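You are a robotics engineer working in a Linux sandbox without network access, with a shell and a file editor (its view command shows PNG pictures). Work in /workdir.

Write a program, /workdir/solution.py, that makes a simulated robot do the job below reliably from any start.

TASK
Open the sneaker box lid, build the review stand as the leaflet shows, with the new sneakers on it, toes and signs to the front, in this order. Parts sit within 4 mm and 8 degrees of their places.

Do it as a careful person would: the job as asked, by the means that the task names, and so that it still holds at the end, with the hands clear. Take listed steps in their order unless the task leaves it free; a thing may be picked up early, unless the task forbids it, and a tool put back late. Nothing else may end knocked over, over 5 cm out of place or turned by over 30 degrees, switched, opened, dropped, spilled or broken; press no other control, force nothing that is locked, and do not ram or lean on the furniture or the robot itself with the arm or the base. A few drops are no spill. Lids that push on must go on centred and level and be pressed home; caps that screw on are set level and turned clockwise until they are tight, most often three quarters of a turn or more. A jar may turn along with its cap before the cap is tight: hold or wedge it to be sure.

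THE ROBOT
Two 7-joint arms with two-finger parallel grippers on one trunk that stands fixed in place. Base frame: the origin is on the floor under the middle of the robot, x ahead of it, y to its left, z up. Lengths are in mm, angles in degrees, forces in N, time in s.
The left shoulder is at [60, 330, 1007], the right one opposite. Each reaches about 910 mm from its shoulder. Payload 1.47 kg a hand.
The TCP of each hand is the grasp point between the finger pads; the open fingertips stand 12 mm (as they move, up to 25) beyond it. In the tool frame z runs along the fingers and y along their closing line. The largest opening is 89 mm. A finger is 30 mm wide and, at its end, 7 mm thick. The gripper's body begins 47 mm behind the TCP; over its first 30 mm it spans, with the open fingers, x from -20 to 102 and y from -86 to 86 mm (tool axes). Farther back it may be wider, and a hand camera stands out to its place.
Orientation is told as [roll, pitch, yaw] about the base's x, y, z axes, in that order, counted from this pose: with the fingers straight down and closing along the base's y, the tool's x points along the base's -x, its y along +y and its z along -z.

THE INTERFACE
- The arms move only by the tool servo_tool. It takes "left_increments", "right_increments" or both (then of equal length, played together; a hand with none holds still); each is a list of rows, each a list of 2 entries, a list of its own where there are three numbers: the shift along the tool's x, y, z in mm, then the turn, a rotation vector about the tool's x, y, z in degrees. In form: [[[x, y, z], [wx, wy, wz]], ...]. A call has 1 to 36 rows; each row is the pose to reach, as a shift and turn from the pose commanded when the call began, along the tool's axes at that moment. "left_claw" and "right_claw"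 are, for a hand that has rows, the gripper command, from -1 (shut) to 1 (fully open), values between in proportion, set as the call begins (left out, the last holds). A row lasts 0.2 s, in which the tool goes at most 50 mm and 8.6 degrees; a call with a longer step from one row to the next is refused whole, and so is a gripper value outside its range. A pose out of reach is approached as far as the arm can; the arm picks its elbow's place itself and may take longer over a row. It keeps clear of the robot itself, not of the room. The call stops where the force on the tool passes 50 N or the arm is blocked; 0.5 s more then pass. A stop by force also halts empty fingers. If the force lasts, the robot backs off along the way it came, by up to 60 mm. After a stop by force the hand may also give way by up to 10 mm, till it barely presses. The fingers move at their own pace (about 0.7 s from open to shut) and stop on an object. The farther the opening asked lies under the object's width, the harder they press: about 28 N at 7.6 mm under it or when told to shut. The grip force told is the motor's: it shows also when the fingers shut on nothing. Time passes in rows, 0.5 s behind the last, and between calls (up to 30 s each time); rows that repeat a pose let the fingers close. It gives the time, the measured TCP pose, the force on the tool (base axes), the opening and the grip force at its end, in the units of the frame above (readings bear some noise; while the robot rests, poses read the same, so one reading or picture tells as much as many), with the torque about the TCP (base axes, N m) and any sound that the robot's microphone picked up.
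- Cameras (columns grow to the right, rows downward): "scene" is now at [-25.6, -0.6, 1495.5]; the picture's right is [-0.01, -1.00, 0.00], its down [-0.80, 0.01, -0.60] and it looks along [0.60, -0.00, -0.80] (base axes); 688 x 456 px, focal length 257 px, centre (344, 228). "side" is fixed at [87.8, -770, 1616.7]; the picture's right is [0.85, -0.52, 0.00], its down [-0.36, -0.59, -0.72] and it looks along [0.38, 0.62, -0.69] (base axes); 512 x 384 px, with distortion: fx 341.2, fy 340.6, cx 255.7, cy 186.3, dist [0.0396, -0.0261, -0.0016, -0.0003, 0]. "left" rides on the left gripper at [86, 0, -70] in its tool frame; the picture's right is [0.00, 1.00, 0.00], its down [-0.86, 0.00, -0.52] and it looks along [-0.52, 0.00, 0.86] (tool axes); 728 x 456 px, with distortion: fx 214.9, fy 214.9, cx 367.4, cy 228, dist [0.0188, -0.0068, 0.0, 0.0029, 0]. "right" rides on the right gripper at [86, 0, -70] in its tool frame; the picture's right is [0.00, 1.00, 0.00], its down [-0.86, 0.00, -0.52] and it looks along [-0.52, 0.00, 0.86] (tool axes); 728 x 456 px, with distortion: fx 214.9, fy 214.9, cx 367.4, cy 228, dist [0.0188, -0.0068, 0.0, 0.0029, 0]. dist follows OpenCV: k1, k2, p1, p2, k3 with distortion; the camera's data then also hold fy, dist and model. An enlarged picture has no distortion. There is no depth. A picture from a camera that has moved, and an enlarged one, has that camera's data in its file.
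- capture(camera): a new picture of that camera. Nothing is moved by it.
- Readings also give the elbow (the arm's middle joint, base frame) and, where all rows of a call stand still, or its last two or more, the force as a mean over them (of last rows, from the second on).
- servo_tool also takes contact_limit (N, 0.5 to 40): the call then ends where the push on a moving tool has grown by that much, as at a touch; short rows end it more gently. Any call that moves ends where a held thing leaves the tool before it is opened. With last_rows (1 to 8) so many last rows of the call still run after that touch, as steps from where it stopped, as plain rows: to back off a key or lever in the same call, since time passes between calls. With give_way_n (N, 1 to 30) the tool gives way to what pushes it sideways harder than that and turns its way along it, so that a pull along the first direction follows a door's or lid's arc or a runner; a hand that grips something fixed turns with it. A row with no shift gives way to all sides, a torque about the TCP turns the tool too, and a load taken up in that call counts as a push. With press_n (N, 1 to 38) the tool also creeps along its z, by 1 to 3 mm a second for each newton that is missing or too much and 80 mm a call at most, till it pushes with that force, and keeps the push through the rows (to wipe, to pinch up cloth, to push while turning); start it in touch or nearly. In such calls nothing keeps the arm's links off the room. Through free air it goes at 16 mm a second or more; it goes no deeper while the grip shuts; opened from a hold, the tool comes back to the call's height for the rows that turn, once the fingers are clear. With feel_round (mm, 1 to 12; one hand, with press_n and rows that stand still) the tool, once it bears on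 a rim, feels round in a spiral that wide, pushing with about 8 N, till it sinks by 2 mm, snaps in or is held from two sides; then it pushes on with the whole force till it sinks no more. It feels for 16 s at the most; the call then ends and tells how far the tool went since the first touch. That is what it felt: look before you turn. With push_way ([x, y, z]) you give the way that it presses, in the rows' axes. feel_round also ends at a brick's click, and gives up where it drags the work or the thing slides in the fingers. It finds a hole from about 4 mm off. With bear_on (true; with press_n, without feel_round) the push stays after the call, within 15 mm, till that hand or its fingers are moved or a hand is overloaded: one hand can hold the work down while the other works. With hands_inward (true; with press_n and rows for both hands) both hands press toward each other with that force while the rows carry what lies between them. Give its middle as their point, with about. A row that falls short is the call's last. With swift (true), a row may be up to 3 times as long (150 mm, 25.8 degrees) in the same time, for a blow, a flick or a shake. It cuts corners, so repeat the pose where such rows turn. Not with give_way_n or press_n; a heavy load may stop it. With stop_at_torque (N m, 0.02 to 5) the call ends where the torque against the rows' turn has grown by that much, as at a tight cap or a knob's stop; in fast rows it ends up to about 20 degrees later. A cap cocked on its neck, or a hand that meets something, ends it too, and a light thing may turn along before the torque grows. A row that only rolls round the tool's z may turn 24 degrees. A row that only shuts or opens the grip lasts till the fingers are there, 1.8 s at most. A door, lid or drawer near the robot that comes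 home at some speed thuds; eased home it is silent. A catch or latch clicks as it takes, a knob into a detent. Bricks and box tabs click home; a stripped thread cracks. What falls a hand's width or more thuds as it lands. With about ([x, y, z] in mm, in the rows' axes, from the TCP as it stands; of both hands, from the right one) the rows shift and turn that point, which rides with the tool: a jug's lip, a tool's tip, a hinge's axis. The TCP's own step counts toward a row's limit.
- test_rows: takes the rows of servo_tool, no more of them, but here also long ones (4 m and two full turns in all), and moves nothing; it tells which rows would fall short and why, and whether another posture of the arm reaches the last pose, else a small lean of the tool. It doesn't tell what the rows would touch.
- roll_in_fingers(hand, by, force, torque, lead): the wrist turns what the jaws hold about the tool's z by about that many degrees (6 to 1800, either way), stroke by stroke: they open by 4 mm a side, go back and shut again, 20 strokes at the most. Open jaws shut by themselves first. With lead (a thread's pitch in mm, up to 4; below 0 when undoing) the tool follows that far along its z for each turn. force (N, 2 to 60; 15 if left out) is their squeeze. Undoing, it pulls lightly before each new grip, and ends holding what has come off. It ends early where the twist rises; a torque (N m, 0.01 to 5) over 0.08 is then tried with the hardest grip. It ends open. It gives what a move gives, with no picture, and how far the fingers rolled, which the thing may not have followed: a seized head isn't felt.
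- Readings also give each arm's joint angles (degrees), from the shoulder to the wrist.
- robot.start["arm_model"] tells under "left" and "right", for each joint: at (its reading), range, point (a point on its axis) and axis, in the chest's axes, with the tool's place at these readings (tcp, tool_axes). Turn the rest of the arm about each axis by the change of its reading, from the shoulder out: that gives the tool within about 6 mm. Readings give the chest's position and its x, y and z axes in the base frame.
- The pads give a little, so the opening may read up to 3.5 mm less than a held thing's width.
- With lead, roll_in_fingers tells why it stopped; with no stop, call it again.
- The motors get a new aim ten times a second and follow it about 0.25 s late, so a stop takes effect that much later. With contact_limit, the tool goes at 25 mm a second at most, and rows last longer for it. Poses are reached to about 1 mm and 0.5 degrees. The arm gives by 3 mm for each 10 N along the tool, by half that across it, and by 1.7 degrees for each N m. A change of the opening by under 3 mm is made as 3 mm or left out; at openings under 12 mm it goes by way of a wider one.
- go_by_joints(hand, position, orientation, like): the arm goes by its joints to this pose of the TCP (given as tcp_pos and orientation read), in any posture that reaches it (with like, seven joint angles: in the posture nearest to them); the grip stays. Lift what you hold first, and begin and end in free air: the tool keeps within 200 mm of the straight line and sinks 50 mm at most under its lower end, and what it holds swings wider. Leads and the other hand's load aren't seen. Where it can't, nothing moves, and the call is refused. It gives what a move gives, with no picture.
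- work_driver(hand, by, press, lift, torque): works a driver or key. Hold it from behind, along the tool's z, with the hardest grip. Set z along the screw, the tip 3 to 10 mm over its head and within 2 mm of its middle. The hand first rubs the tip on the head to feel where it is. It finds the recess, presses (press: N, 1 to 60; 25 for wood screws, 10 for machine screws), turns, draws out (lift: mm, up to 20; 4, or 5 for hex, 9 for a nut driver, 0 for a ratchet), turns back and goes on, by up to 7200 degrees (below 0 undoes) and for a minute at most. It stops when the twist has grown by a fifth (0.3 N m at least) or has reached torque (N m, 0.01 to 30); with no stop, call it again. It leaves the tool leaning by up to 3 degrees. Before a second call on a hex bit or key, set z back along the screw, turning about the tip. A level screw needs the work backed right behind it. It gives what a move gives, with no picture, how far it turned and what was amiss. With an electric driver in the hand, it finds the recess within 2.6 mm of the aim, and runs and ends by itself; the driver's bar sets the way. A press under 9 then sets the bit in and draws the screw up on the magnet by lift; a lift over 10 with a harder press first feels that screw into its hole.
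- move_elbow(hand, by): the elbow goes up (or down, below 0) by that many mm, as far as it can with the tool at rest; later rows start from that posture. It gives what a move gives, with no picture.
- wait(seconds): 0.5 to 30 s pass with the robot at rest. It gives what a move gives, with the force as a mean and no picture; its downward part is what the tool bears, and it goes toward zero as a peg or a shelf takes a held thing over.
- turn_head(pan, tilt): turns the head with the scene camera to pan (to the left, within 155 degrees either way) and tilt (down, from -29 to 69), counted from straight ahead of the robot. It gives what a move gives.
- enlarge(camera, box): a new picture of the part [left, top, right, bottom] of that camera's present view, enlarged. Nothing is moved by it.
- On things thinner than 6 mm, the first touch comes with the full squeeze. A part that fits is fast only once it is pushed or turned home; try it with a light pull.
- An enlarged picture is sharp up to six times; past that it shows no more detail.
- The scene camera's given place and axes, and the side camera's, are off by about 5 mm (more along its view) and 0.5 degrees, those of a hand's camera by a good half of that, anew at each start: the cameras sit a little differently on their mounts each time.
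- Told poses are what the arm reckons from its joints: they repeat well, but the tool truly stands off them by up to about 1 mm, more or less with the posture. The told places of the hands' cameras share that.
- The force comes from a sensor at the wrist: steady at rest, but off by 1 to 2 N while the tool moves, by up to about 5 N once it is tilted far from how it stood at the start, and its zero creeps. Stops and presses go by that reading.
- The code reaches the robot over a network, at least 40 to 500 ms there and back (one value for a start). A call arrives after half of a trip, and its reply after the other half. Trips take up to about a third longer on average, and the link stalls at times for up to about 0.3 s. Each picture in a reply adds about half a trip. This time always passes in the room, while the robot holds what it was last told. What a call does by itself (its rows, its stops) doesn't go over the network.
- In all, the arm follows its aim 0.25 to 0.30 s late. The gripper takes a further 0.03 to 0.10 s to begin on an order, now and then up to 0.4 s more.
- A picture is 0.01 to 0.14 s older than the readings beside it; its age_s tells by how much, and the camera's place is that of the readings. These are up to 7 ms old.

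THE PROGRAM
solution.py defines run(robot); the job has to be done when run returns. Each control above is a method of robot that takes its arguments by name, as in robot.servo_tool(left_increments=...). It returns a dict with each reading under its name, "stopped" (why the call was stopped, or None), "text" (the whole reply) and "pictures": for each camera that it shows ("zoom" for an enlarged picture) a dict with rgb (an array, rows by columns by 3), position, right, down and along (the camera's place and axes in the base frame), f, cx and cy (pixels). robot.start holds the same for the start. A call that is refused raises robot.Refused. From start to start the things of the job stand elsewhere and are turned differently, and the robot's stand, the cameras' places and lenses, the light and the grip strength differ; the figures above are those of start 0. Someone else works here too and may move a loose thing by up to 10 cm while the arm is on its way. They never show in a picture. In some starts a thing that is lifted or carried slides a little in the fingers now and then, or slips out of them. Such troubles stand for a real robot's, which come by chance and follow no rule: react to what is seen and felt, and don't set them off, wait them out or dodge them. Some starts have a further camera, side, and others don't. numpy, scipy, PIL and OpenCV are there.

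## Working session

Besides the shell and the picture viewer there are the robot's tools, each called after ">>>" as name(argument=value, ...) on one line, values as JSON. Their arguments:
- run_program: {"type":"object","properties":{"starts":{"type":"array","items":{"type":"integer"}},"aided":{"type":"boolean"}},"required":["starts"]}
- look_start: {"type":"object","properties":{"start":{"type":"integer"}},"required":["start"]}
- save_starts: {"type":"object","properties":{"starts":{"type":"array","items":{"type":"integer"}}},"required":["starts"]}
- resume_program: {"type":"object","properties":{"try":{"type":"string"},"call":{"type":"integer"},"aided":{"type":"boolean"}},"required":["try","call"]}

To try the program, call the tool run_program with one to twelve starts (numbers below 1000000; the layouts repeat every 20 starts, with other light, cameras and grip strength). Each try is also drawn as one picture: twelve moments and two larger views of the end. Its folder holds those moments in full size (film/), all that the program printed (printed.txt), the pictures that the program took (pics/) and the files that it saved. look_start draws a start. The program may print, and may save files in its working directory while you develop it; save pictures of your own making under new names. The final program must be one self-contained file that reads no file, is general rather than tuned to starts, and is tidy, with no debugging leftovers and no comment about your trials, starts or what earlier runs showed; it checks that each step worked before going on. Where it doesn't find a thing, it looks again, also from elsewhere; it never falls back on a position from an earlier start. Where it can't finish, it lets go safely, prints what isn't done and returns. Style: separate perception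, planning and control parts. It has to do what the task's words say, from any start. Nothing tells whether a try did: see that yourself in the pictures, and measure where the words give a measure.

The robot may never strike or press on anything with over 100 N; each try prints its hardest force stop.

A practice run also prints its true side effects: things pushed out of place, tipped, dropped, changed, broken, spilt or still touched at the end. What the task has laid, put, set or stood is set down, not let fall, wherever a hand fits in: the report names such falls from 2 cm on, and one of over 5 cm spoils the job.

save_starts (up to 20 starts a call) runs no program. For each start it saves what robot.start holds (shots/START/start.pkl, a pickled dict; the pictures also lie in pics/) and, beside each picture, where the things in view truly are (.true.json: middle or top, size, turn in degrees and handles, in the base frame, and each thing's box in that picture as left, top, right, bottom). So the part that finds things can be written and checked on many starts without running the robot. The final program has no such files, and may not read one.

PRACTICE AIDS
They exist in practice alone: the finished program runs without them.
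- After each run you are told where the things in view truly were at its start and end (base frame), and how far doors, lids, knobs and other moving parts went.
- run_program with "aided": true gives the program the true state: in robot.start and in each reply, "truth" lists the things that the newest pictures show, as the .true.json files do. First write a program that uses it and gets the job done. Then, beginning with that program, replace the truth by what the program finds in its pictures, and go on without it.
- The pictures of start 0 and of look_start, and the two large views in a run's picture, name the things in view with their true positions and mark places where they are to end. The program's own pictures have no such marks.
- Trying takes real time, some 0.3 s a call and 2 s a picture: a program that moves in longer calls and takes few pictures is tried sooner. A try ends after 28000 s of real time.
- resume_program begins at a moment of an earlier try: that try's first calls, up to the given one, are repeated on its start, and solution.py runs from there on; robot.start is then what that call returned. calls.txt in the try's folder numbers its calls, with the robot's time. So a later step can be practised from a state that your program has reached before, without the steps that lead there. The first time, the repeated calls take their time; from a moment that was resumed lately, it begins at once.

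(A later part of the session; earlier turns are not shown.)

```bash
cd /workdir; cat src/c_vision.py src/d_search.py
```

```text
# ======================================================================================
# Perception: pictures, and the fit of a shape to their edges
# ======================================================================================

COLOURS = {  # least and most of log(red / green), log(blue / green) and log(green)
    "metal": ((-0.05, -0.30, 3.0), (0.24, 0.05, 6.0)),
    "black": ((-0.05, -0.22, 3.0), (0.20, 0.05, 4.5)),
    "grey": ((-0.05, -0.24, 4.5), (0.19, 0.05, 5.3)),
    "white": ((-0.05, -0.24, 4.8), (0.20, 0.05, 6.0)),
    "red": ((0.42, -0.40, 3.0), (2.00, 0.10, 5.3)),
    "yellow": ((-0.05, -2.00, 4.3), (0.50, -0.42, 6.0)),
    "purple": ((0.05, 0.08, 3.0), (0.70, 0.90, 5.4)),
    "walnut": ((0.17, -0.38, 4.1), (0.45, -0.10, 5.0)),
}


def likeness(level, colours):
    """How well each pixel matches one of the colours, from 0 to 1."""
    values = np.stack([level[..., 0] - level[..., 1], level[..., 2] - level[..., 1], level[..., 1]], -1)
    matches = [np.exp(-np.sum(((values - np.clip(values, *COLOURS[name])) / [0.06, 0.06, 0.2]) ** 2, -1))
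               for name in colours]
    return np.max(matches, axis=0).astype(np.float32) if colours else np.ones(level.shape[:-1], np.float32)


class View:
    """An undistorted picture with the place of its camera."""

    def __init__(self, picture, camera, mounts):
        self.camera, self.mounts = camera, mounts
        self.rgb = picture["rgb"]
        self.focal, self.centre = picture["f"], np.array([picture["cx"], picture["cy"]])
        self.size = np.array(self.rgb.shape[1::-1])
        axes = Rotation.from_matrix(np.c_[picture["right"], picture["down"], picture["along"]]).as_matrix()
        self.told = pose(picture["position"], axes)
        self.level = cv2.GaussianBlur(np.log(self.rgb.astype(np.float32) + 20), (0, 0), 0.9)
        self.own = []
        self.cache = {}

    @property
    def frame(self):
        return self.told @ self.mounts.get(self.camera, np.eye(4))

    @property
    def eye(self):
        return self.frame[:3, 3]

    def project(self, points):
        frame = self.frame
        local = (points - frame[:3, 3]) @ frame[:3, :3]
        return self.centre + self.focal * local[..., :2] / np.maximum(local[..., 2:], 1.0)

    def on_level(self, pixels, height):
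        rays = np.c_[(np.asarray(pixels, float) - self.centre) / self.focal, np.ones(len(pixels))]
        rays = rays @ self.frame[:3, :3].T
        return self.eye + rays * ((height - self.eye[2]) / np.minimum(rays[:, 2], -1e-3))[:, None]

    def scale(self, point):
        """Pixels to a millimetre at this point."""
        return self.focal / max((point - self.eye) @ self.frame[:3, 2], 1.0)

    def shows(self, points, screens=(), margin=1.0):
        """Which points lie in the picture and are hidden neither by the screens nor by the robot."""
        pixels = self.project(points)
        shown = np.all((pixels > 3) & (pixels < self.size - 4), axis=-1)
        for shape, frame in itertools.chain(screens, self.own):
            if shown.any():
                back = inverse(frame)
                shown[shown] = ~shape.blocks(apply(back, self.eye), apply(back, points[shown]), margin)
        return shown

    def read(self, image, pixels):
        pixels = np.asarray(pixels, np.float32)
        return cv2.remap(image, pixels[..., 0], pixels[..., 1], cv2.INTER_LINEAR, borderMode=cv2.BORDER_REPLICATE)


class Trace:
    """The edges that one view shows near the lines of a thing; those beside its colour count most."""

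    FAINT = 0.012

    def __init__(self, view, kind, frame, screens, reach):
        self.view, self.colours, shape = view, kind.colours, kind.shape
        chosen = np.flatnonzero(shape.seen_from(apply(inverse(frame), view.eye)))
        points = apply(frame, shape.points[chosen])
        ways = view.project(points + shape.ways[chosen] @ frame[:3, :3].T) - view.project(points)
        self.scale = view.scale(apply(frame, shape.middle))
        keep = view.shows(points, screens) & (np.linalg.norm(ways, axis=1) > 0.25 * self.scale)
        self.points, self.pixels, ways = shape.points[chosen[keep]], view.project(points[keep]), unit(ways[keep])
        self.normals, self.axes = ways[:, ::-1] * [1, -1], np.abs(shape.ways[chosen[keep]]).argmax(1)
        self.offsets = self.strengths = np.zeros((0, 1))
        if keep.any():
            self.find_edges(ways, int(min(reach * self.scale + 4, 70)))

    def find_edges(self, ways, span):
        steps = np.arange(-span - 2, span + 3)
        lines = self.pixels[:, None] + steps[None, :, None] * self.normals[:, None]
        spread = np.clip(0.6 * self.scale, 1, 2.5)
        rows = [self.view.read(self.view.level, lines + k * spread * ways[:, None]) for k in (-2, -1, 0, 1, 2)]
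        profile = np.mean(rows, axis=0)
        across = np.linalg.norm(profile[:, 2:] - profile[:, :-2], axis=-1) / 2
        lengthwise = np.linalg.norm(rows[3] - rows[1], axis=-1)[:, 2:-2] / (2 * spread)
        before, here, after = across[:, :-2], across[:, 1:-1], across[:, 2:]
        peak = (here > before) & (here >= after) & (here > 1.5 * lengthwise)
        self.offsets = steps[2:-2] + np.clip((before - after) / np.minimum(2 * (before + after - 2 * here), -1e-9), -1, 1)
        tint = likeness(profile, self.colours)
        self.strengths = (peak * here ** 3 / (here ** 3 + self.FAINT ** 3)
                          * np.minimum(0.25 + np.maximum(tint[:, :-4], tint[:, 4:]), 1))

    def pull(self, frame, width):
        """For each point: how far off the edge lies, in pixels, and how sure that is."""
        now = np.sum((self.view.project(apply(frame, self.points)) - self.pixels) * self.normals, axis=1)
        misses = self.offsets - now[:, None]
        votes = self.strengths * np.exp(-0.5 * (misses / max(width * self.scale, 0.7)) ** 2)
        total = votes.sum(1)
        return (votes * misses).sum(1) / (total + 1e-9), np.minimum(total, 1)

    def slopes(self, frame, pivot):
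        """How the points move along their normals with the shape's pose and with the camera's mount."""
        camera = self.view.frame
        points = apply(frame, self.points)
        local = (points - camera[:3, 3]) @ camera[:3, :3]
        depth = -np.sum(self.normals * local[:, :2], axis=1) / local[:, 2]
        by_local = np.c_[self.normals, depth] * self.view.focal / local[:, 2:]
        by_point = by_local @ camera[:3, :3].T
        return (np.c_[by_point, np.radians(np.cross(points - pivot, by_point))],
                -np.c_[by_local, np.radians(np.cross(local, by_local))])


class Fit:
    """A pose, and a score from 0 to 1 that is high only if every view bears out the lines of every direction."""

    def __init__(self, frame, traces):
        self.frame, self.count = frame, sum(len(trace.points) for trace in traces)
        groups = [support[trace.axes == axis] for trace, support in ((one, one.pull(frame, 0.8)[1]) for one in traces)
                  for axis in set(trace.axes)]
        weights = np.sqrt([len(group) for group in groups] + [3])
        self.score = np.exp(np.average(np.log([group.mean() + 0.06 for group in groups] + [0.2]), weights=weights))


TIPPED = (30, 30, 6, 15, 15, 30)
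FLAT = (30, 30, 1e-3, 1e-3, 1e-3, 30)
MOUNT_SPREAD = {"left": (5.0, 0.4), "right": (5.0, 0.4), "scene": (6.0, 0.6)}


def fit_kind(views, kind, frame, screens=(), spread=FLAT, reach=5.0, calibrate=()):
    """Moves a thing until its lines lie on the pictures' edges.

    spread tells how far each coordinate of the pose may stray; the cameras named in calibrate
    have their mounts fitted along with it.
    """
    names = list(calibrate)
    stiffness = np.concatenate([spread] + [np.repeat(MOUNT_SPREAD[name], 3) for name in names]) ** -2.0
    moved = np.zeros(len(stiffness))
    mounts = views[0].mounts
    for stage in (reach, max(reach / 2.5, 1.0), 0.8):
        traces = [trace for trace in (Trace(view, kind, frame, screens, 2 * stage) for view in views)
                  if len(trace.points)]
        for width in stage * np.array([0.9, 0.9, 0.7, 0.7, 0.55, 0.55, 0.4, 0.4]):
            pivot = apply(frame, kind.shape.middle)
            matrix, vector = np.diag(stiffness), -stiffness * moved
            for trace in traces:
                misses, weights = trace.pull(frame, width)
                by_pose, by_mount = trace.slopes(frame, pivot)
                slopes = np.hstack([by_pose] + [by_mount * (name == trace.view.camera) for name in names])
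                weights = weights * min(1.0, 40 / len(weights)) / (0.5 * trace.scale + 0.3) ** 2
                matrix += slopes.T @ (slopes * weights[:, None])
                vector += slopes.T @ (weights * misses)
            step = np.linalg.solve(matrix, vector)
            moved += step
            frame = shifted(turned(frame, turn(step[3:6]), pivot), step[:3])
            for name, change in zip(names, step[6:].reshape(-1, 6)):
                mounts[name] = mounts.get(name, np.eye(4)) @ pose(change[:3], turn(change[3:]))
    return Fit(frame, traces)


# ======================================================================================
# Perception: the search for things, and what is known of them
# ======================================================================================

class Evidence:
    """What a view tells at a coarse grain: edges by their direction, and likeness to a kind's colours.

    What the robot or a known thing covers, and what lies outside the picture, tells nothing.
    """

    WAYS, UNKNOWN = 12, 0.3

    def __init__(self, view, kind, place, grain, known):
        self.view, self.kind = view, kind
        self.shrink = min(1.0, 2.5 / (grain * view.scale(place)))
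        self.grain = max(grain * view.scale(place) * self.shrink, 1.5)
        level = cv2.resize(view.level, None, fx=self.shrink, fy=self.shrink, interpolation=cv2.INTER_AREA)
        self.size = np.array(level.shape[1::-1])
        covered = self.covered(known)
        self.layers = np.concatenate([self.edges(level, covered), likeness(level, kind.colours)[None]])
        self.layers[:-1, covered] = np.maximum(self.layers[:-1, covered], self.UNKNOWN)
        self.layers[-1, covered] = 0.6
        self.busy = self.layers[:-1].max(0) * ~covered

    def pixels(self, points):
        return (self.view.project(points) + 0.5) * self.shrink - 0.5

    def covered(self, known):
        mask = np.zeros(self.size[::-1], np.uint8)
        for shape, frame in [(thing.kind.shape, thing.frame) for thing in known if thing.kind not in BELOW] + self.view.own:
            for solid in shape.solids:
                outline = cv2.convexHull(np.clip(self.pixels(apply(frame, solid.corners)), -9000, 9000).astype(np.int32))
                cv2.fillConvexPoly(mask, outline, 1)
        for thing in known:
            if thing.kind in BELOW:
                shape = thing.kind.shape
                for middle, way in zip(apply(thing.frame, shape.points), shape.ways @ thing.frame[:3, :3].T):
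                    ends = np.clip(self.pixels(np.array([middle - 4 * way, middle + 4 * way])), -9000, 9000)
                    cv2.line(mask, *(end.round().astype(int).tolist() for end in ends), 1)
        mask = cv2.dilate(mask, np.ones((int(self.grain) + 2,) * 2, np.uint8))
        mask[[0, -1]] = mask[:, [0, -1]] = 1
        return mask > 0

    def edges(self, level, covered):
        slope_x, slope_y = (cv2.Sobel(level, cv2.CV_32F, *order, scale=0.125) for order in ((1, 0), (0, 1)))
        plain, crossed = (slope_x ** 2 - slope_y ** 2).sum(-1), 2 * (slope_x * slope_y).sum(-1)
        strength, angle = np.hypot(plain, crossed) ** 0.5, np.arctan2(crossed, plain) / 2
        here = np.stack(np.meshgrid(*(np.arange(count) for count in self.size)), -1)
        step = np.stack([np.cos(angle), np.sin(angle)], -1)
        crest = strength >= np.maximum(self.view.read(strength, here + step), self.view.read(strength, here - step))
        strength = (crest & ~covered) * strength ** 3 / (strength ** 3 + (1.5 * Trace.FAINT) ** 3)
        disc = cv2.getStructuringElement(cv2.MORPH_ELLIPSE, (2 * round(0.8 * self.grain) + 1,) * 2)
        layers = np.array([cv2.GaussianBlur(cv2.dilate(strength * np.cos(angle - k * np.pi / self.WAYS) ** 12, disc),
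                                            (0, 0), 0.4 * self.grain) for k in range(self.WAYS)])
        return np.maximum(layers - 0.7 * layers.min(0), 0)

    def lookup(self, layer, places, offsets):
        """The layers' values at the offsets from each place."""
        frame = self.view.frame
        local = (((places - frame[:3, 3]) @ frame[:3, :3]).astype(np.float32).T[:, :, None]
                 + (offsets @ frame[:3, :3]).astype(np.float32).T[:, None])
        scale = np.float32(self.view.focal * self.shrink) / np.maximum(local[2], 1)
        column, row = (np.clip(local[k] * scale + np.float32((self.view.centre[k] + 0.5) * self.shrink),
                               0, self.size[k] - 1).astype(np.int32) for k in (0, 1))
        return self.layers.ravel()[(layer * self.size[1] + row) * self.size[0] + column]

    def promising(self, places, rest):
        """Which places show edges and the right colour nearby, or can't be seen."""
        middle = apply(rest, self.kind.shape.middle)
        span = 2 * int(0.4 * self.kind.shape.radius * self.view.scale(places.mean(0)) * self.shrink) + 3
        tint = cv2.blur(self.layers[-1], (span // 2 + 1,) * 2)
        busy = cv2.dilate(np.maximum(self.busy, self.layers[:-1].min(0) >= self.UNKNOWN), np.ones((span, span)))
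        return self.view.read(((tint > 0.25) & (busy > 0.4)).astype(np.float32), self.pixels(places + middle)[:, None])[:, 0] > 0.5

    def votes(self, places, frame):
        """For the shape, posed by the frame over each place: edge support, its weight, and colour."""
        shape, there = self.kind.shape, shifted(frame, places.mean(0))
        eye = apply(inverse(there), self.view.eye)
        lines, skin = (np.arange(len(points))[::len(points) // count + 1] for points, count in
                       ((shape.points, 150), (self.kind.skin, 60)))
        lines, skin = lines[shape.seen_from(eye, shape.points[lines])], skin[shape.seen_from(eye, self.kind.skin[skin])]
        points = shape.points[lines]
        ways = self.view.project(apply(there, points + shape.ways[lines])) - self.view.project(apply(there, points))
        lengths = np.linalg.norm(ways, axis=1) / self.view.scale(there[:3, 3])
        layers = np.round(np.arctan2(ways[:, 0], -ways[:, 1]) * self.WAYS / np.pi).astype(np.int32) % self.WAYS
        inner = shape.middle + 0.85 * (self.kind.skin[skin] - shape.middle)
        return (self.lookup(layers, places, apply(frame, points)) @ lengths, lengths.sum(),
                self.lookup(self.WAYS, places, apply(frame, inner)).mean(1))


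def search(evidence, kind, places, rest, headings):
    """The likeliest poses of a thing that rests in this way on one of the places, with their scores."""
    places = places[np.mean([one.promising(places, rest) for one in evidence], axis=0) > 0.7]
    tiles = np.unique(places[:, :2] // max(120, 2 * kind.shape.radius), axis=0, return_inverse=True)[1].ravel()
    found = []
    for tile in (places[tiles == k] for k in set(tiles)):
        for frame in (pose(rotation=rz(angle)) @ rest for angle in headings):
            support, weight, tint = (np.sum(column, axis=0) for column in zip(*(one.votes(tile, frame) for one in evidence)))
            scores = support / (weight + 1) * np.minimum(0.2 + tint / len(evidence), 1)
            for _ in range(3):
                found.append((scores.max(), shifted(frame, tile[scores.argmax()])))
                scores[np.linalg.norm(tile - tile[scores.argmax()], axis=1) < 0.5 * kind.shape.radius] = 0
    return found


def ink_seen(views, kind, frame, screens):
    """Above zero where the views show print on the kind's patch of ink, below zero where they show none."""
    points, total = apply(frame, kind.ink), 0.0
    for view in views:
        facing = unit(view.eye - points[0]) @ -frame[:3, 0]
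        shown = points[view.shows(points, screens)]
        if facing > 0.2 and len(shown) > len(points) / 2:
            brightness = view.read(view.level, view.project(shown)[None])[0, :, 1]
            total += facing * (min(np.ptp(np.percentile(brightness, [12, 85])), 0.7) - 0.3)
    return total


BELOW = (TABLE, CLUTTER, MAT, RACK, BASE, OPEN_BOX)


class World:
    """The things that have been found, and where they are."""

    SURE = 0.6

    def __init__(self):
        self.things = []

    def add(self, kind, frame):
        self.things.append(Thing(kind, frame))
        return self.things[-1]

    def of(self, kind):
        return [thing for thing in self.things if thing.kind is kind]

    def others(self, *skipped):
        return [thing for thing in self.things if thing not in skipped]

    def screens(self, *skipped):
        return [(thing.kind.shape, thing.frame) for thing in self.others(*skipped)
                if thing.kind not in (TABLE, CLUTTER, MAT)]

    def floor(self, spots):
        """The spots, each lifted to the top that a thing would stand on there."""
        places = np.c_[spots, np.full(len(spots), np.nan)]
        for thing in self.things:
            if thing.kind in (TABLE, MAT, BASE, OPEN_BOX):
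                slab = thing.kind.shape.solids[0]
                top = thing.frame[2, 3] + slab.corners[:, 2].max()
                over = slab.distance(apply(inverse(thing.frame), np.c_[spots, np.full(len(spots), top - 1)])) < 0
                places[over, 2] = np.fmax(places[over, 2], top)
        return places[~np.isnan(places[:, 2])]

    def candidates(self, views, kind, places, grain, rests, headings=None):
        """The best few poses of a search that differ from each other."""
        evidence = [Evidence(view, kind, places.mean(0), grain, self.things) for view in views]
        found = []
        for rest in rests:
            upright = [same for same in kind.twins + kind.likes[1:] if np.allclose(rest[2, :3] @ same[:3, :3], rest[2, :3])]
            reach = np.linalg.norm(apply(rest, kind.shape.corners)[:, :2], axis=1).max()
            span = 360 / len(upright)
            turns = np.linspace(0, span, int(span / min(np.degrees(1.8 * grain / reach), 15)) + 1, endpoint=False)
            found += search(evidence, kind, places, rest, turns if headings is None else headings)
        chosen = []
        for score, frame in sorted(found, key=lambda pair: -pair[0])[:300]:
            if len(chosen) < 16 and not any(self.alike(kind, frame, other, 4 * grain, 25) for _, other in chosen):
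                chosen.append((score, frame))
        return chosen

    @staticmethod
    def alike(kind, first, second, distance, angle):
        centre = pose(kind.shape.middle)
        return any(np.all(np.array(apart(first @ twin @ centre, second @ centre)) < (distance, angle))
                   for twin in kind.twins)

    def settle(self, views, kind, frame, skipped=(), reach=4.0, tipping=False):
        """The best pose near a guess: as it rests there or, where the pictures differ, tipped."""
        screens = self.screens(*skipped)
        best = max((fit_kind(views, kind, frame, screens, FLAT, width) for width in (reach, 1.8)), key=lambda fit: fit.score)
        if tipping and best.score < self.SURE:
            centre = apply(frame, kind.shape.middle)
            tipped = max((fit_kind(views, kind, turned(frame, turn(tip), centre), screens, TIPPED, reach + 1)
                          for tip in ((0, 0, 0), (13, 0, 0), (-13, 0, 0), (0, 13, 0), (0, -13, 0))), key=lambda fit: fit.score)
            best = tipped if tipped.score > best.score + 0.07 else best
        return best
```

```bash
cd /workdir; cat src/f_planning.py src/g_control.py
```

```text
# ======================================================================================
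# Planning: reach, clearance, grasps and routes
# ======================================================================================

DOWN = np.diag([1.0, -1.0, -1.0])


def hand_axes(yaw, tilt=0.0):
    """The camera's side points toward yaw, and the fingers lean that way by tilt."""
    return rz(yaw) @ ry(-tilt) @ DOWN


def tilt_of(tool):
    return 180 - lean(tool)


def raised(frame, height):
    return shifted(frame, height * EZ)


class Arm:
    """The kinematics of one arm, for many poses at once."""

    def __init__(self, model, chest):
        self.zero, self.limits = np.array(model["at"]), np.array(model["range"])
        self.points = apply(chest, model["point"])
        self.axes = unit(np.array(model["axis"]) @ chest[:3, :3].T)
        self.tool = chest @ pose(model["tcp"], np.transpose(model["tool_axes"]))
        self.shoulder = self.points[0]

    def chain(self, joints):
        """The joints' points and axes and the tool's pose."""
        angles = np.radians(joints - self.zero)[:, :, None, None]
        frames = np.tile(np.eye(4), (len(joints), 1, 1))
        points, axes = [], []
        for k, (point, axis) in enumerate(zip(self.points, self.axes)):
            points.append(frames[:, :3, :3] @ point + frames[:, :3, 3])
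            axes.append(frames[:, :3, :3] @ axis)
            cross = np.cross(np.eye(3), axis)
            rotation = np.eye(3) + np.sin(angles[:, k]) * cross + (1 - np.cos(angles[:, k])) * (cross @ cross)
            frames[:, :3, 3] += (frames[:, :3, :3] @ (point - rotation @ point)[..., None])[..., 0]
            frames[:, :3, :3] = frames[:, :3, :3] @ rotation
        return np.stack(points, 1), np.stack(axes, 1), frames @ self.tool

    def bearing(self, position):
        offset = position - self.shoulder
        return np.degrees(np.arctan2(offset[..., 1], offset[..., 0]))

    def solve(self, tools):
        """Joint angles with the elbow up, and the strain of each posture (infinite where out of reach)."""
        tools = np.asarray(tools)
        joints = np.tile([0.0, 15, 0, 90, 0, 60, 0], (len(tools), 1))
        joints[:, 0] = self.bearing(tools[:, :3, 3] - 247 * tools[:, :3, 2]) * self.axes[0, 2]
        _, axes, reached = self.chain(joints)
        rest = reached[:, :3, :3].transpose(0, 2, 1) @ tools[:, :3, :3]
        roll = np.arctan2(rest[:, 1, 0] - rest[:, 0, 1], rest[:, 0, 0] + rest[:, 1, 1])
        joints[:, 6] = np.degrees(roll) * np.sum(axes[:, 6] * reached[:, :3, 2], axis=1)
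        for _ in range(24):
            points, axes, reached = self.chain(joints)
            twist = Rotation.from_matrix(tools[:, :3, :3] @ reached[:, :3, :3].transpose(0, 2, 1)).as_rotvec()
            error = np.c_[(tools[:, :3, 3] - reached[:, :3, 3]) / 300, twist]
            slopes = np.concatenate([np.cross(axes, reached[:, None, :3, 3] - points) / 300, axes], 2)
            wish = -np.radians(joints) * [0, 0, 0.5, 0, 0.08, 0, 0]
            error_left = error - (wish[:, None] @ slopes)[:, 0]
            matrix = slopes.transpose(0, 2, 1) @ slopes + 0.001 * np.eye(6)
            step = wish + (slopes @ np.linalg.solve(matrix, error_left[..., None]))[..., 0]
            joints += np.degrees(step / np.maximum(np.abs(step).max(1, keepdims=True) / 0.35, 1))
            joints[:, 3] = np.maximum(joints[:, 3], 30)
        joints[:, 6] = wrap(joints[:, 6])
        room = np.minimum(joints - self.limits[:, 0], self.limits[:, 1] - joints).min(1)
        strain = (np.maximum(65 - joints[:, 3], 0) * 0.8 + np.maximum(45 - room, 0) * 0.6
                  + np.maximum(25 - joints[:, 5], 0) * 0.4)
        fine = (np.abs(error).max(1) < 0.006) & (room > 14) & (joints[:, 3] > 38)
        return joints, np.where(fine, strain, np.inf)


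def clearance(points, things, enough=25.0):
    """The least distance between the points and the things, up to what is enough."""
    low, high = points.min(0), points.max(0)
    for thing in things:
        shape = thing.kind.shape
        corners = apply(thing.frame, shape.corners)
        if np.any(corners.min(0) > high + enough) or np.any(corners.max(0) < low - enough):
            continue
        local = apply(inverse(thing.frame), points)
        margin = max(enough, 0)
        local = local[((local > shape.low - margin) & (local < shape.high + margin)).all(1)]
        if len(local):
            enough = min(enough, shape.distance(local).min())
    return enough


def swept(points, frames):
    return np.vstack([apply(frame, points) for frame in frames])


class Grasp:
    """The tool's pose in a part's frame, with the part's width and the opening to come and go with."""

    def __init__(self, tool, width, dislike):
        self.tool, self.width, self.dislike = tool, width, dislike
        self.opening = min(round(width) + 18, 88)


@functools.cache
def grasps_of(kind):
    grasps = []
    for grip in kind.grips:
        for angle, side, depth in itertools.product(range(0, 360, 15), (1, -1), grip.depths):
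            approach = turn(angle * grip.axis) @ -EZ
            axes = np.c_[np.cross(side * grip.axis, approach), side * grip.axis, approach]
            tool = pose(grip.point - (fingertip(grip.width) - depth) * approach, axes)
            grasp = Grasp(tool, grip.width, grip.dislike + 0.6 * (max(grip.depths) - depth))
            if kind.shape.distance(apply(tool, hand_points(grasp.opening))).min() > 3:
                grasps.append(grasp)
    return grasps


class Planner:
    """Chooses grasps and routes among the things that the world holds."""

    STEEPEST = 76

    def __init__(self, arms, world):
        self.arms, self.world = arms, world

    def others(self, *skipped):
        return [thing for thing in self.world.things if not any(thing is one for one in skipped)]

    def reach_costs(self, side, tools, rise):
        """The cost of working at each pose and a little above it."""
        tools = np.array(tools)
        tilts = np.degrees(np.arccos(np.clip(-tools[:, 2, 2], -1, 1)))
        wrists = tools[:, :3, 3] - 247 * tools[:, :3, 2] - self.arms[side].shoulder
        chosen = np.flatnonzero((tilts < self.STEEPEST) & (np.linalg.norm(wrists, axis=1) < 725))
        costs = np.full(len(tools), np.inf)
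        if len(chosen):
            above = tools[chosen] + pose(rise * EZ) - np.eye(4)
            joints, strain = self.arms[side].solve(np.vstack([tools[chosen], above]))
            costs[chosen] = strain.reshape(2, -1).max(0) + 0.25 * tilts[chosen]
        return costs

    def crowding(self, grasp, tool, things):
        """The cost of the hand's nearness to things as it comes down, shuts and opens."""
        points = np.vstack([swept(hand_points(grasp.opening), [raised(tool, z) for z in (0, 20, 45)]),
                            apply(tool, hand_points(round(grasp.width)))])
        room = clearance(points, things, 10)
        return np.inf if room < 2.5 else 0.4 * (10 - room) ** 2

    def transfer(self, thing, places, sides=("right", "left"), banned=()):
        """The best way to take a thing to one of the places in one grasp: cost, side, grasp and place."""
        grasps = [grasp for grasp in grasps_of(thing.kind) if grasp not in banned]
        things, options = self.others(thing), []
        for side in sides:
            picks = self.reach_costs(side, [thing.frame @ grasp.tool for grasp in grasps], 60)
            pairs = [(picks[k] + grasp.dislike, side, grasp, place) for k, grasp in enumerate(grasps)
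                     if picks[k] < np.inf for place in places]
            if pairs:
                puts = self.reach_costs(side, [place @ grasp.tool for _, _, grasp, place in pairs], 45)
                options += [(pair[0] + put, *pair[1:]) for pair, put in zip(pairs, puts) if put < np.inf]
        best, known = (np.inf, None, None, None), {}
        for cost, side, grasp, place in sorted(options, key=lambda option: option[0]):
            if cost >= best[0]:
                break
            if grasp not in known:
                known[grasp] = self.crowding(grasp, thing.frame @ grasp.tool, things)
            if cost + known[grasp] < best[0]:
                cost += known[grasp] + self.crowding(grasp, place @ grasp.tool, things)
                if cost < best[0]:
                    best = (cost, side, grasp, place)
        return best

    def leg(self, side, start, goal, step):
        """Poses on a straight line; the hand rolls the way that its last joint can follow."""
        ends = []
        for frame in (start, goal):
            axes = frame[:3, :3] @ DOWN
            yaw = np.degrees(np.arctan2(axes[1, 0] - axes[0, 1], axes[0, 0] + axes[1, 1]))
            bearing = self.arms[side].bearing(frame[:3, 3] - 247 * frame[:3, 2])
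            ends.append(np.r_[frame[:3, 3], bearing + wrap(yaw - bearing), turn_vector(rz(-yaw) @ axes)])
        change = ends[1] - ends[0]
        if apart(start, goal)[1] < 20:
            change[3] = wrap(change[3])
        count = int(max(np.linalg.norm(change[:3]) / step, np.linalg.norm(change[3:]) / 7.5)) + 1
        values = ends[0] + np.outer(np.arange(1, count + 1) / count, change)
        return [pose(value[:3], rz(value[3]) @ turn(value[4:]) @ DOWN) for value in values]

    def route(self, side, start, goal, points, things, step=40.0):
        """Poses from start to goal that keep the points, given in the tool's frame, clear of the things."""
        tight = min(clearance(apply(frame, points), things, 14) for frame in (start, goal)) - 2
        middle = (start[:3, 3] + goal[:3, 3]) / 2
        inward = unit((self.arms[side].shoulder - middle) * [1, 1, 0])
        for rise, pull in sorted(itertools.product(range(-150, 301, 30), (0, 90, 180)),
                                 key=lambda pair: abs(pair[0]) + 1.5 * pair[1]):
            level = max(start[2, 3], goal[2, 3]) + rise
            first, last = (raised(frame, max(level - frame[2, 3], 0)) for frame in (start, goal))
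            across = self.leg(side, first, last, step)
            bulge = pull * np.sin(np.pi * np.arange(1, len(across) + 1) / len(across))
            across = [shifted(frame, amount * inward) for frame, amount in zip(across, bulge)]
            path = evenly([start, first] + across + [goal], step)
            joints, strain = self.arms[side].solve(path)
            if np.isinf(strain[2:-1]).any() or np.abs(np.diff(joints[:, 6])).max(initial=0) > 90:
                continue
            if (clearance(swept(points, path), things, 14) > tight
                    and clearance(swept(points, evenly([first] + across, 20)[:-1] or [last]), things, 14) > 11):
                return path
        return None


def evenly(corners, step, angle=8.0):
    """Poses after the first corner, through the others, at most a step and an angle apart."""
    path = []
    for start, end in zip(corners, corners[1:]):
        distance, twist = apart(start, end)
        if distance > 0.01 or twist > 0.01:
            count = int(np.ceil(max(distance / step, twist / angle)))
            path += [between(start, end, k / count) for k in range(1, count + 1)]
    return path or [corners[-1]]


# ======================================================================================
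# Control: the hands
# ======================================================================================

TOOL_AT_ZERO = np.diag([-1.0, 1.0, -1.0])


class Trouble(Exception):
    """A step did not go as it should."""


class Link:
    """The robot, with its newest readings."""

    def __init__(self, robot):
        self.robot, self.readings = robot, dict(robot.start)

    def call(self, name, **arguments):
        reply = getattr(self.robot, name)(**arguments)
        self.readings.update({key: value for key, value in reply.items() if key != "pictures"})
        return reply


class Hand:
    """One arm with its gripper."""

    def __init__(self, link, side):
        self.link, self.side = link, side

    def reading(self, name):
        return np.array(self.link.readings[f"{self.side}_{name}"], float)

    @property
    def frame(self):
        axes = Rotation.from_euler("xyz", self.reading("orientation"), degrees=True).as_matrix()
        return pose(self.reading("tcp_pos"), axes @ TOOL_AT_ZERO)

    @property
    def gap(self):
        return float(np.clip(self.reading("finger_gap"), 0, FULL_GAP))

    def rows(self, path):
        back, rows, last = inverse(self.frame), [], np.zeros(3)
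        for frame in path:
            twist = turn_vector(back @ frame)
            last = min(twist, twist - 360 * unit(twist), key=lambda option: np.linalg.norm(option - last))
            rows.append([(back @ frame)[:3, 3].tolist(), last.tolist()])
        return {f"{self.side}_increments": rows}

    def play(self, path, gap=None, **options):
        """Runs through the poses; tells why the arm stopped, if it did."""
        if gap is not None:
            options[f"{self.side}_claw"] = float(np.clip(2 * gap / FULL_GAP - 1, -1, 1))
        while path:
            path = evenly([self.frame, path[0]], 49, 8.4) + path[1:]
            stopped = self.link.call("servo_tool", **self.rows(path[:36]), **options)["stopped"]
            if stopped:
                return stopped
            path = path[36:]
        return None

    def slide(self, goal, step=30.0, **options):
        return self.play(evenly([self.frame, goal], step) + [goal], **options)

    def can_follow(self, path):
        sparse = path[:-1][::len(path) // 35 + 1] + path[-1:]
        return not self.link.call("test_rows", **self.rows(sparse)).get(f"{self.side} hand would fall short")

    def set_posture(self, frame, joints):
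        orientation = Rotation.from_matrix(frame[:3, :3] @ TOOL_AT_ZERO).as_euler("xyz", degrees=True)
        self.link.call("go_by_joints", hand=self.side, position=frame[:3, 3].tolist(),
                       orientation=orientation.tolist(), like=joints.tolist())

    def set_gap(self, gap):
        self.play([self.frame], gap)
```

```bash
cd /workdir; cat dev.py; cat t11.py; cat b2.sh
```

```text
import glob,pickle,json
SRC=''.join(open(f).read() for f in sorted(glob.glob('/workdir/src/*.py')))
exec(compile(SRC,'/workdir/solution.py','exec'))
np.set_printoptions(precision=2,suppress=True,linewidth=150)
def L(f): return pickle.load(open(f,'rb'))
def draw(view,items,sc=1,gain=None):
    im=view.rgb[...,::-1].copy()
    if gain: im=cv2.convertScaleAbs(im,alpha=gain)
    im=cv2.resize(im,None,fx=sc,fy=sc,interpolation=cv2.INTER_CUBIC)
    for k,(sh,fr) in enumerate(items):
        P=apply(fr,sh.points[sh.seen_from(apply(inverse(fr),view.eye))])
        for u,v in (view.project(P)+.5)*sc-.5:
            if abs(u)<5000 and abs(v)<5000: cv2.circle(im,(int(u*16),int(v*16)),14,[(0,255,0),(255,255,0),(255,0,255)][k%3],-1,cv2.LINE_AA,4)
    return im
def sheet(ims,cols,out='/workdir/pics/m1.png',sc=1):
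    h=max(i.shape[0] for i in ims); w=max(i.shape[1] for i in ims)
    M=np.zeros((h*((len(ims)+cols-1)//cols),w*cols,3),np.uint8)
    for k,i in enumerate(ims): M[k//cols*h:k//cols*h+i.shape[0],k%cols*w:k%cols*w+i.shape[1]]=i
    cv2.imwrite(out,cv2.resize(M,None,fx=sc,fy=sc,interpolation=cv2.INTER_AREA))
def fit_dims(groups,maker,par,free,calibrate=(),stages=(3,2,1.2,.8,.6),viewfree=0.,quiet=False):
    """groups: list of (views, frame); maker(**par)->Shape"""
    par=dict(par); names=list(calibrate); allv=[v for g in groups for v in g[0]]
    for w in stages:
      for it in range(3):
        S=maker(**par); D=[]
        for k in free:
            for e in (1e-3,-1e-3):
                S2=maker(**{**par,k:par[k]+e})
                if len(S2.points)==len(S.points):
                    from scipy.spatial import cKDTree
                    D.append((S2.points[cKDTree(S2.points).query(S.points)[1]]-S.points)/e); break
            else: D.append(0*S.points)
        n=len(free)+6*len(names); N=n+3*len(allv); A=np.eye(N)*1e-2; b=np.zeros(N); sup=[]
        for i,nm in enumerate(names): A[len(free)+6*i:len(free)+6*i+6,len(free)+6*i:len(free)+6*i+6]+=np.diag([.1]*3+[5]*3)
        A[n:,n:]+=np.eye(N-n)*(1/max(viewfree,1e-3)**2); vi=0
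        for views,F in groups:
          for v in views:
            vi+=1; Fv=shifted(F,getattr(v,'off',0))
            t=Trace(v,S,Fv,(),2*w)
            if not len(t.points): continue
            idx=cKDTree(S.points).query(t.points)[1] if free else None
            m,wt=t.pull(Fv,w*.6); bp,bm=t.slopes(Fv,F[:3,3]); J=np.zeros((len(m),N))
            for j,d in enumerate(D): J[:,j]=np.sum(bp[:,:3]*(d[idx]@F[:3,:3].T),1)
            for i,nm in enumerate(names): J[:,len(free)+6*i:len(free)+6*i+6]=bm*(nm==v.camera)
            J[:,n+3*vi-3:n+3*vi]=bp[:,:3]; b[n+3*vi-3:n+3*vi]-=getattr(v,'off',np.zeros(3))/max(viewfree,1e-3)**2
            wt2=wt/(.3*t.scale+.3)**2; A+=J.T@(J*wt2[:,None]); b+=J.T@(wt2*m); sup.append(wt.mean())
        s=np.linalg.solve(A,b)
        for j,k in enumerate(free): par[k]+=s[j]
        for i,nm in enumerate(names):
            c=s[len(free)+6*i:len(free)+6*i+6]; m=allv[0].mounts; m[nm]=m.get(nm,np.eye(4))@pose(c[:3],turn(c[3:]))
        for i,v in enumerate(allv): v.off=getattr(v,'off',0)+s[n+3*i:n+3*i+3]
    if not quiet: print({k:round(float(par[k]),2) for k in free},np.round(sup,2))
    return par
from dev import *
S={s:L(f'runs/018_start{s}/survey.pkl') for s in (21,25,26,29,30,34,35,38)}
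if __name__=='__main__':
    sheet([S[s][0][n]['rgb'][...,::-1] for s in (21,29,34,38) for n in ('s_all','s_right','sur0')],3,sc=.75)
NAMES={'short stand post':SHORT_POST,'long stand post':LONG_POST,'sign mast':MAST,'score plate':PLATE,'toe rest':TOE_REST,'heel rest':HEEL_REST,'title sign':SIGN,'stand base':BASE}
def thing_of(t):
    k=NAMES[t['name']]; R=rz(t['yaw']+90)
    if t['tilt']>60: R=rz(-t["yaw"])@ry(90)
    return Thing(k,pose(np.array(t['centre'])-R@k.shape.middle,R))
def truth_things(truth,fix=True):
    seen={(t['name'],tuple(t['centre'])):t for t in truth}
    T=[thing_of(t) for t in seen.values() if t['name'] in NAMES]
    X,Y,_=[t for t in truth if t['name']=='sneaker box lid'][0]['centre']
    if fix: T+=[Thing(k,pose((X+x,Y+y,z))) for k,x,y,z in((BOX,0,11.5,716),(MAT,0,-321,716),(RACK,0,-321,716),(LEAFLET,259,-241,710))]
    return T
def calibrated(s):
    T=truth_things(S[s][1]); m={}; V={n:View(p,p['camera'],m) for n,p in S[s][0].items()}; B=[t for t in T if t.kind is BASE][0]
    for n,v in V.items():
        if v.camera!='scene': v.own=[(Shape(hand_shape(88).solids[:5],lines=[]),S[s][0][n]['hands'][v.camera][0])]
    W=World(); c=W.candidates([V['s_all']],BASE,grid(*(np.arange(-32,33,8)+a for a in B.frame[:2,3]),[716]),7,[np.eye(4)],[heading(B.frame)])
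    rough=fit_kind([V['s_all']],BASE,c[0][1],reach=8).frame
    f=fit_kind([V[f'cal{i}'] for i in range(3)],BASE,B.frame,spread=(30,30,1,1e-3,1e-3,30),reach=8,calibrate=['right']).frame
    v=V['s_all']; m['scene']=inverse(v.told)@f@inverse(rough)@v.frame
    W.add(BASE,f); M=[t for t in T if t.kind is MAT][0].frame
    M=fit_kind([V[n] for n in('cal0','cal1','cal2','sur0','sur1')],BOARD,M,[(t.kind.shape,t.frame) for t in T if t.kind not in(MAT,RACK)],reach=5).frame
    g=fit_kind([V['s_right'],V['s_left'],v],Kind("",joined([(BASE.shape,f),(BOARD.shape,M)])),np.eye(4),[(t.kind.shape,t.frame) for t in T if t.kind not in(MAT,RACK,BASE)],spread=[1e-3]*6,reach=4,calibrate=['scene'])
    for k in (MAT,RACK,TABLE,CLUTTER): W.add(k,M)
    return V,T,W,g
cat src/a_*.py src/b_*.py src/c_*.py src/f_*.py src/g_*.py exp/aid.py exp/$1.py > solution.py
```

```bash
cd /workdir; cat exp/aid.py; cat exp/e8.py; cat exp/e11.py; cat exp/e12.py
```

```text
# ---------------- experiment helpers
import pickle,time
np.set_printoptions(precision=1,suppress=True,linewidth=170)
NAMES={'short stand post':SHORT_POST,'long stand post':LONG_POST,'sign mast':MAST,'score plate':PLATE,'toe rest':TOE_REST,'heel rest':HEEL_REST,'title sign':SIGN,'stand base':BASE}
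def thing_of(t):
    k=NAMES[t['name']]; R=rz(t['yaw']+90)
    if t['tilt']>60: R=rz(t['yaw'])@ry(90)
    return Thing(k,pose(np.array(t['centre'])-R@k.shape.middle,R))
class TW:
    def __init__(s,truth):
        seen={(t['name'],tuple(t['centre'])):t for t in truth}
        s.things=[thing_of(t) for t in seen.values() if t['name'] in NAMES]
        X,Y,_=[t for t in truth if t['name']=='sneaker box lid'][0]['centre']
        s.things+=[Thing(k,pose((X+x,Y+y,z))) for k,x,y,z in((BOX,0,11.5,716),(MAT,0,-321,716),(TABLE,0,-321,716),(RACK,0,-321,716),(LEAFLET,259,-241,710))]
    def of(s,k): return [t for t in s.things if t.kind is k]
def arms_of(st):
    chest=pose(st['chest position'],np.transpose(st['chest axes'])); return {h:Arm(st['arm_model'][h],chest) for h in('left','right')}
def save(name,p,extra=None):
    cv2.imwrite(name+'.png',p['rgb'][...,::-1]); q=dict(p); q['extra']=extra; pickle.dump(q,open(name+'.pkl','wb'))
def steps(B,sock=9):
    o=[(PLATE,B@pose((*SLOT,6)))]+[(SHORT_POST,B@pose((*h,6))) for h in HOLES['short']]+[(LONG_POST,B@pose((*h,6))) for h in HOLES['long']]
    o+=[(HEEL_REST,B@pose((98,y,z-sock))) for y,z in((62,50),(-62,90))]+[(TOE_REST,B@pose((-34,y,z-sock))) for y,z in((62,50),(-62,90))]
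    return o+[(MAST,B@pose((108,0,6))),(SIGN,B@pose((108,0,190-sock)))]
CAMP=np.array([86.,0,-70]); CAMD=np.array([-0.5181,0,0.8553])
def viewT(target,yaw,tilt,dist):
    R=hand_axes(yaw,tilt); return pose(np.array(target,float)-R@CAMD*dist-R@CAMP,R)
class X:
    def __init__(s,robot):
        s.link=Link(robot); s.A=arms_of(robot.start); s.H={h:Hand(s.link,h) for h in s.A}
        s.W=TW(robot.start['truth']); s.P=Planner(s.A,s.W)
        s.home={h:pose((400,y,1120),hand_axes(0)) for h,y in(('left',400),('right',-400))}
    def ready(s):
        for h in s.H:
            s.H[h].set_posture(s.home[h],s.A[h].solve([s.home[h]])[0][0]); print(h,s.link.readings['clock'],s.link.readings[h+'_joint angles'])
    def go(s,h,T,gap,pts=None,skip=()):
        H=s.H[h]; p=hand_points(round(gap))
        if pts is not None: p=np.vstack([p,pts])
        path=s.P.route(h,H.frame,T,p,s.P.others(*skip))
        assert path is not None,'no route'
        ok=H.can_follow(path)
        if not ok: print('CANNOT FOLLOW',s.link.readings['text'][:600])
        st=H.play(path+[T],gap if pts is None else None)
        print('  go',h,len(path),'top',int(max(f[2,3] for f in path)),st,np.array(apart(H.frame,T)),np.array(s.link.readings[h+'_joint angles']).round(),s.A[h].solve([T])[0][0].round())
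    def zoom(s,h,name,w=150):
        r=s.link.call('enlarge',camera=h,box=[int(367-w*1.6),228-w,int(367+w*1.6),228+w]); save(name,r['pictures']['zoom'],(s.H[h].frame,s.H[h].gap,r.get('truth'))); return r.get('truth') or []
    def put(s,n,t,T,detail=True,sock=False):
        k=t.kind; c,h,g,pl=s.P.transfer(t,[T@w for w in k.twins]); H=s.H[h]; G=t.frame@g.tool
        print(n,k.name,h,round(c),'tilt',round(tilt_of(G)),'w',g.width,'t',s.link.readings['clock'])
        s.go(h,raised(G,60),g.opening); s.zoom(h,f'{n}_pre')
        H.slide(raised(G,12),20); st=H.slide(G,4); f0=H.reading('wrist_force'); H.set_gap(0); print('  grip',st,H.gap,H.reading('grip_force'),H.reading('wrist_force')-f0)
        H.slide(raised(G,30),5); print('  lifted',H.gap,H.reading('wrist_force')-f0); s.zoom(h,f'{n}_held')
        E=pl@g.tool; s.go(h,raised(E,36),g.width,apply(inverse(g.tool),k.skin),[t]); H.slide(raised(E,28),4); s.zoom(h,f'{n}_over'); f0=H.reading('wrist_force')
        for z in (20,14,8,3,0,-3,-6,-9):
            st=H.slide(raised(E,z),1.5,contact_limit=25); f=H.reading('wrist_force')-f0; print('   z',z,H.frame[:3,3]-E[:3,3],f,st or '',s.link.readings.get('sound') or '')
            if st or abs(f[2])>14: break
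        H.slide(raised(H.frame,1)); H.set_gap(g.opening); H.slide(raised(E,50),10)
        tr=s.zoom(h,f'{n}_done'); t.frame=pl
        print('  true',[(q['centre'],q['yaw'],q['tilt']) for q in tr if NAMES.get(q['name']) in(k,BASE) and np.linalg.norm(q['centre']-t.middle)<150],t.middle)
def lid_tool(box,angle,u,w,gap=75):
    axes=rx(55-max(0,angle-40)*.8)@DOWN
    tip=np.array([-40,110.5,120])+rx(-angle)@[0,-u,w]
    return box@pose(tip-axes@[0,gap/2,fingertip(gap)],axes)
def run(robot):
    x=X(robot); x.ready(); H=x.H['left']; box=x.W.of(BOX)[0]; B=x.W.of(BASE)[0]
    for i,(yaw,tilt,d) in enumerate(((-20,31,330),(-110,10,300),(60,5,300),(-30,55,300))):
        x.go('left',viewT(B.frame[:3,3]+[0,0,24],yaw,tilt,d),88); x.zoom('left',f'lcal{i}',120)
    b=box.frame; x.go('left',lid_tool(b,0,250,-46),75); H.slide(lid_tool(b,0,214.5,-46),5)
    p=evenly([H.frame,lid_tool(b,0,215.5,9)],5)+evenly([lid_tool(b,0,215.5,9)]+[lid_tool(b,a,208,-46) for a in (15,20,30,45,60,75,90,105,120,135,150,160)],20)
    print(H.play(p),H.frame[:3,3]); H.slide(raised(H.frame,150),30)
    box.frame=raised(box.frame,0)
    for i,(t,yaw,tilt,d) in enumerate((((495,287,780),0,31,260),((495,185,780),0,31,260),((495,236,780),-90,10,260),((495,236,780),90,15,260),((520,236,780),0,0,260),((495,236,780),0,58,280),((520,236,780),-90,55,280))):
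        T=viewT(t,yaw,tilt,d); H.play(x.P.leg('left',H.frame,raised(T,40),40)); H.slide(T); tr=x.zoom('left',f'shoe{i}',125)
    print([q for q in tr if 'sneaker' in q['name']])
    H.play(x.P.leg('left',H.frame,pose((540,236,950),hand_axes(0)),40))
def run(robot):
    x=X(robot); x.ready(); B=x.W.of(BASE)[0]; H=x.H['right']
    def tb(name='score plate'):
        tr=x.link.call('enlarge',camera='right',box=[0,0,728,456])['truth']; b=[q for q in tr if q['name']=='stand base'][0]; B.frame=thing_of(b).frame
        q=min((q for q in tr if q['name']==name),key=lambda q:np.linalg.norm(q['centre']-H.frame[:3,3]))
        return b['centre'][:2],b['yaw']+90,'part',q['centre']-H.frame[:3,3],q['centre'][2],q['tilt']
    t=x.W.of(PLATE)[0]; T=B.frame@pose((*SLOT,6))
    k=t.kind; c,h,g,pl=x.P.transfer(t,[T],['right']); G=t.frame@g.tool; print(c,g.width,tilt_of(G))
    x.go(h,raised(G,60),g.opening); H.slide(raised(G,12),20); H.slide(G,4); H.set_gap(0); H.slide(raised(G,30),5)
    E=pl@g.tool; x.go(h,raised(E,36),g.width,apply(inverse(g.tool),k.skin),[t]); H.slide(raised(E,21),4)
    print(H.play([H.frame]*12,press_n=8,push_way=(E[:3,:3].T@-EZ).tolist(),feel_round=5),H.frame[:3,3]-E[:3,3],tb())
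    H.slide(raised(H.frame,2.5))
    def steer(goal):
        rel=inverse(B.frame)@H.frame; f0=H.reading('wrist_force'); q0=H.reading('ft_torque'); t0=x.link.readings['clock']
        path=[F@rel for F in evenly([B.frame,goal],4,2)]; print('follow',H.can_follow(path))
        st=H.play(path); print('steer',goal[:2,3],round(heading(goal)),st,H.reading('wrist_force')-f0,(H.reading('ft_torque')-q0)*10,H.gap,*tb(),round(x.link.readings['clock']-t0),H.reading('joint angles').round())
    steer(pose((455,-12,716),rz(-179)))
    print(x.A['right'].solve([H.frame])[0])
    s=1 if x.A['right'].solve([turned(H.frame,rz(30),B.frame[:3,3])])[0][0,6]**2<x.A['right'].solve([turned(H.frame,rz(-30),B.frame[:3,3])])[0][0,6]**2 else -1
    for a in (150,120,90,60,30,0): steer(pose((455,-12,716),rz(-s*a)))
    steer(pose((440,-12,716)))
    H.set_gap(g.opening); H.slide(raised(H.frame,50)); print(tb())
CAMERA=np.array([86.,0,-70]); SIGHT=ry(-19)@EZ
def viewpoint(x,side,target,distance,twist,lean0):
    arm=x.A[side]; b=arm.bearing(target)
    for lean_ in range(lean0,66,5):
        axes=hand_axes(b,lean_)@rz(twist); T=pose(target-axes@(CAMERA+distance*SIGHT),axes)
        if arm.solve([T])[1][0]<12 and clearance(apply(T,hand_points(88)),x.W.things,30)>=30: return T
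def run(robot):
    x=X(robot); x.ready(); B=x.W.of(BASE)[0]; M=x.W.of(MAT)[0]; out={}
    P=robot.start['pictures']; ride={h:inverse(Hand(Link(robot),h).frame)@View(P[h],h,{}).told for h in x.H}
    def look(name,cam,target,half):
        v=View(P[cam],cam,{})
        if cam in ride: v.told=x.H[cam].frame@ride[cam]
        c=v.project(np.array(target,float)); h=np.clip(half*v.scale(np.array(target,float)),38,228)*v.size/v.size[1]; c=np.clip(c,h,v.size-h)
        r=x.link.call('enlarge',camera=cam,box=[int(round(a)) for a in (*(c-h),*(c+h))]); p=dict(r['pictures']['zoom']); p['camera']=cam
        p['hands']={k:(H.frame,H.gap,H.reading('joint angles')) for k,H in x.H.items()}; p['truth']=r['truth']; out[name]=p
    b=B.frame[:3,3]+[0,0,24]; m=M.frame[:3,3]
    look('wide','scene',m,2000); look('s_all','scene',m+[50,50,50],420); look('s_left','scene',m+[50,200,50],230); look('s_right','scene',m+[50,-290,0],230)
    h='right'
    for i,(tw,le) in enumerate(((0,15),(-75,5),(75,5),(0,50))):
        T=viewpoint(x,h,b,320,tw,le)
        if T is None: print('none',i); continue
        x.go(h,T,88); look(f'cal{i}',h,b,200)
    for i,(o,tw,le) in enumerate((((50,-230,0),-60,15),((50,-400,0),60,15),((50,-310,0),0,45))):
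        T=viewpoint(x,h,m+o,400,tw,le)
        if T is None: print('none',i); continue
        x.go(h,T,88); look(f'sur{i}',h,m+[50,-310,0],260)
    pickle.dump((out,robot.start['truth'],robot.start['arm_model'],robot.start['chest position'],robot.start['chest axes']),open('survey.pkl','wb'))
```

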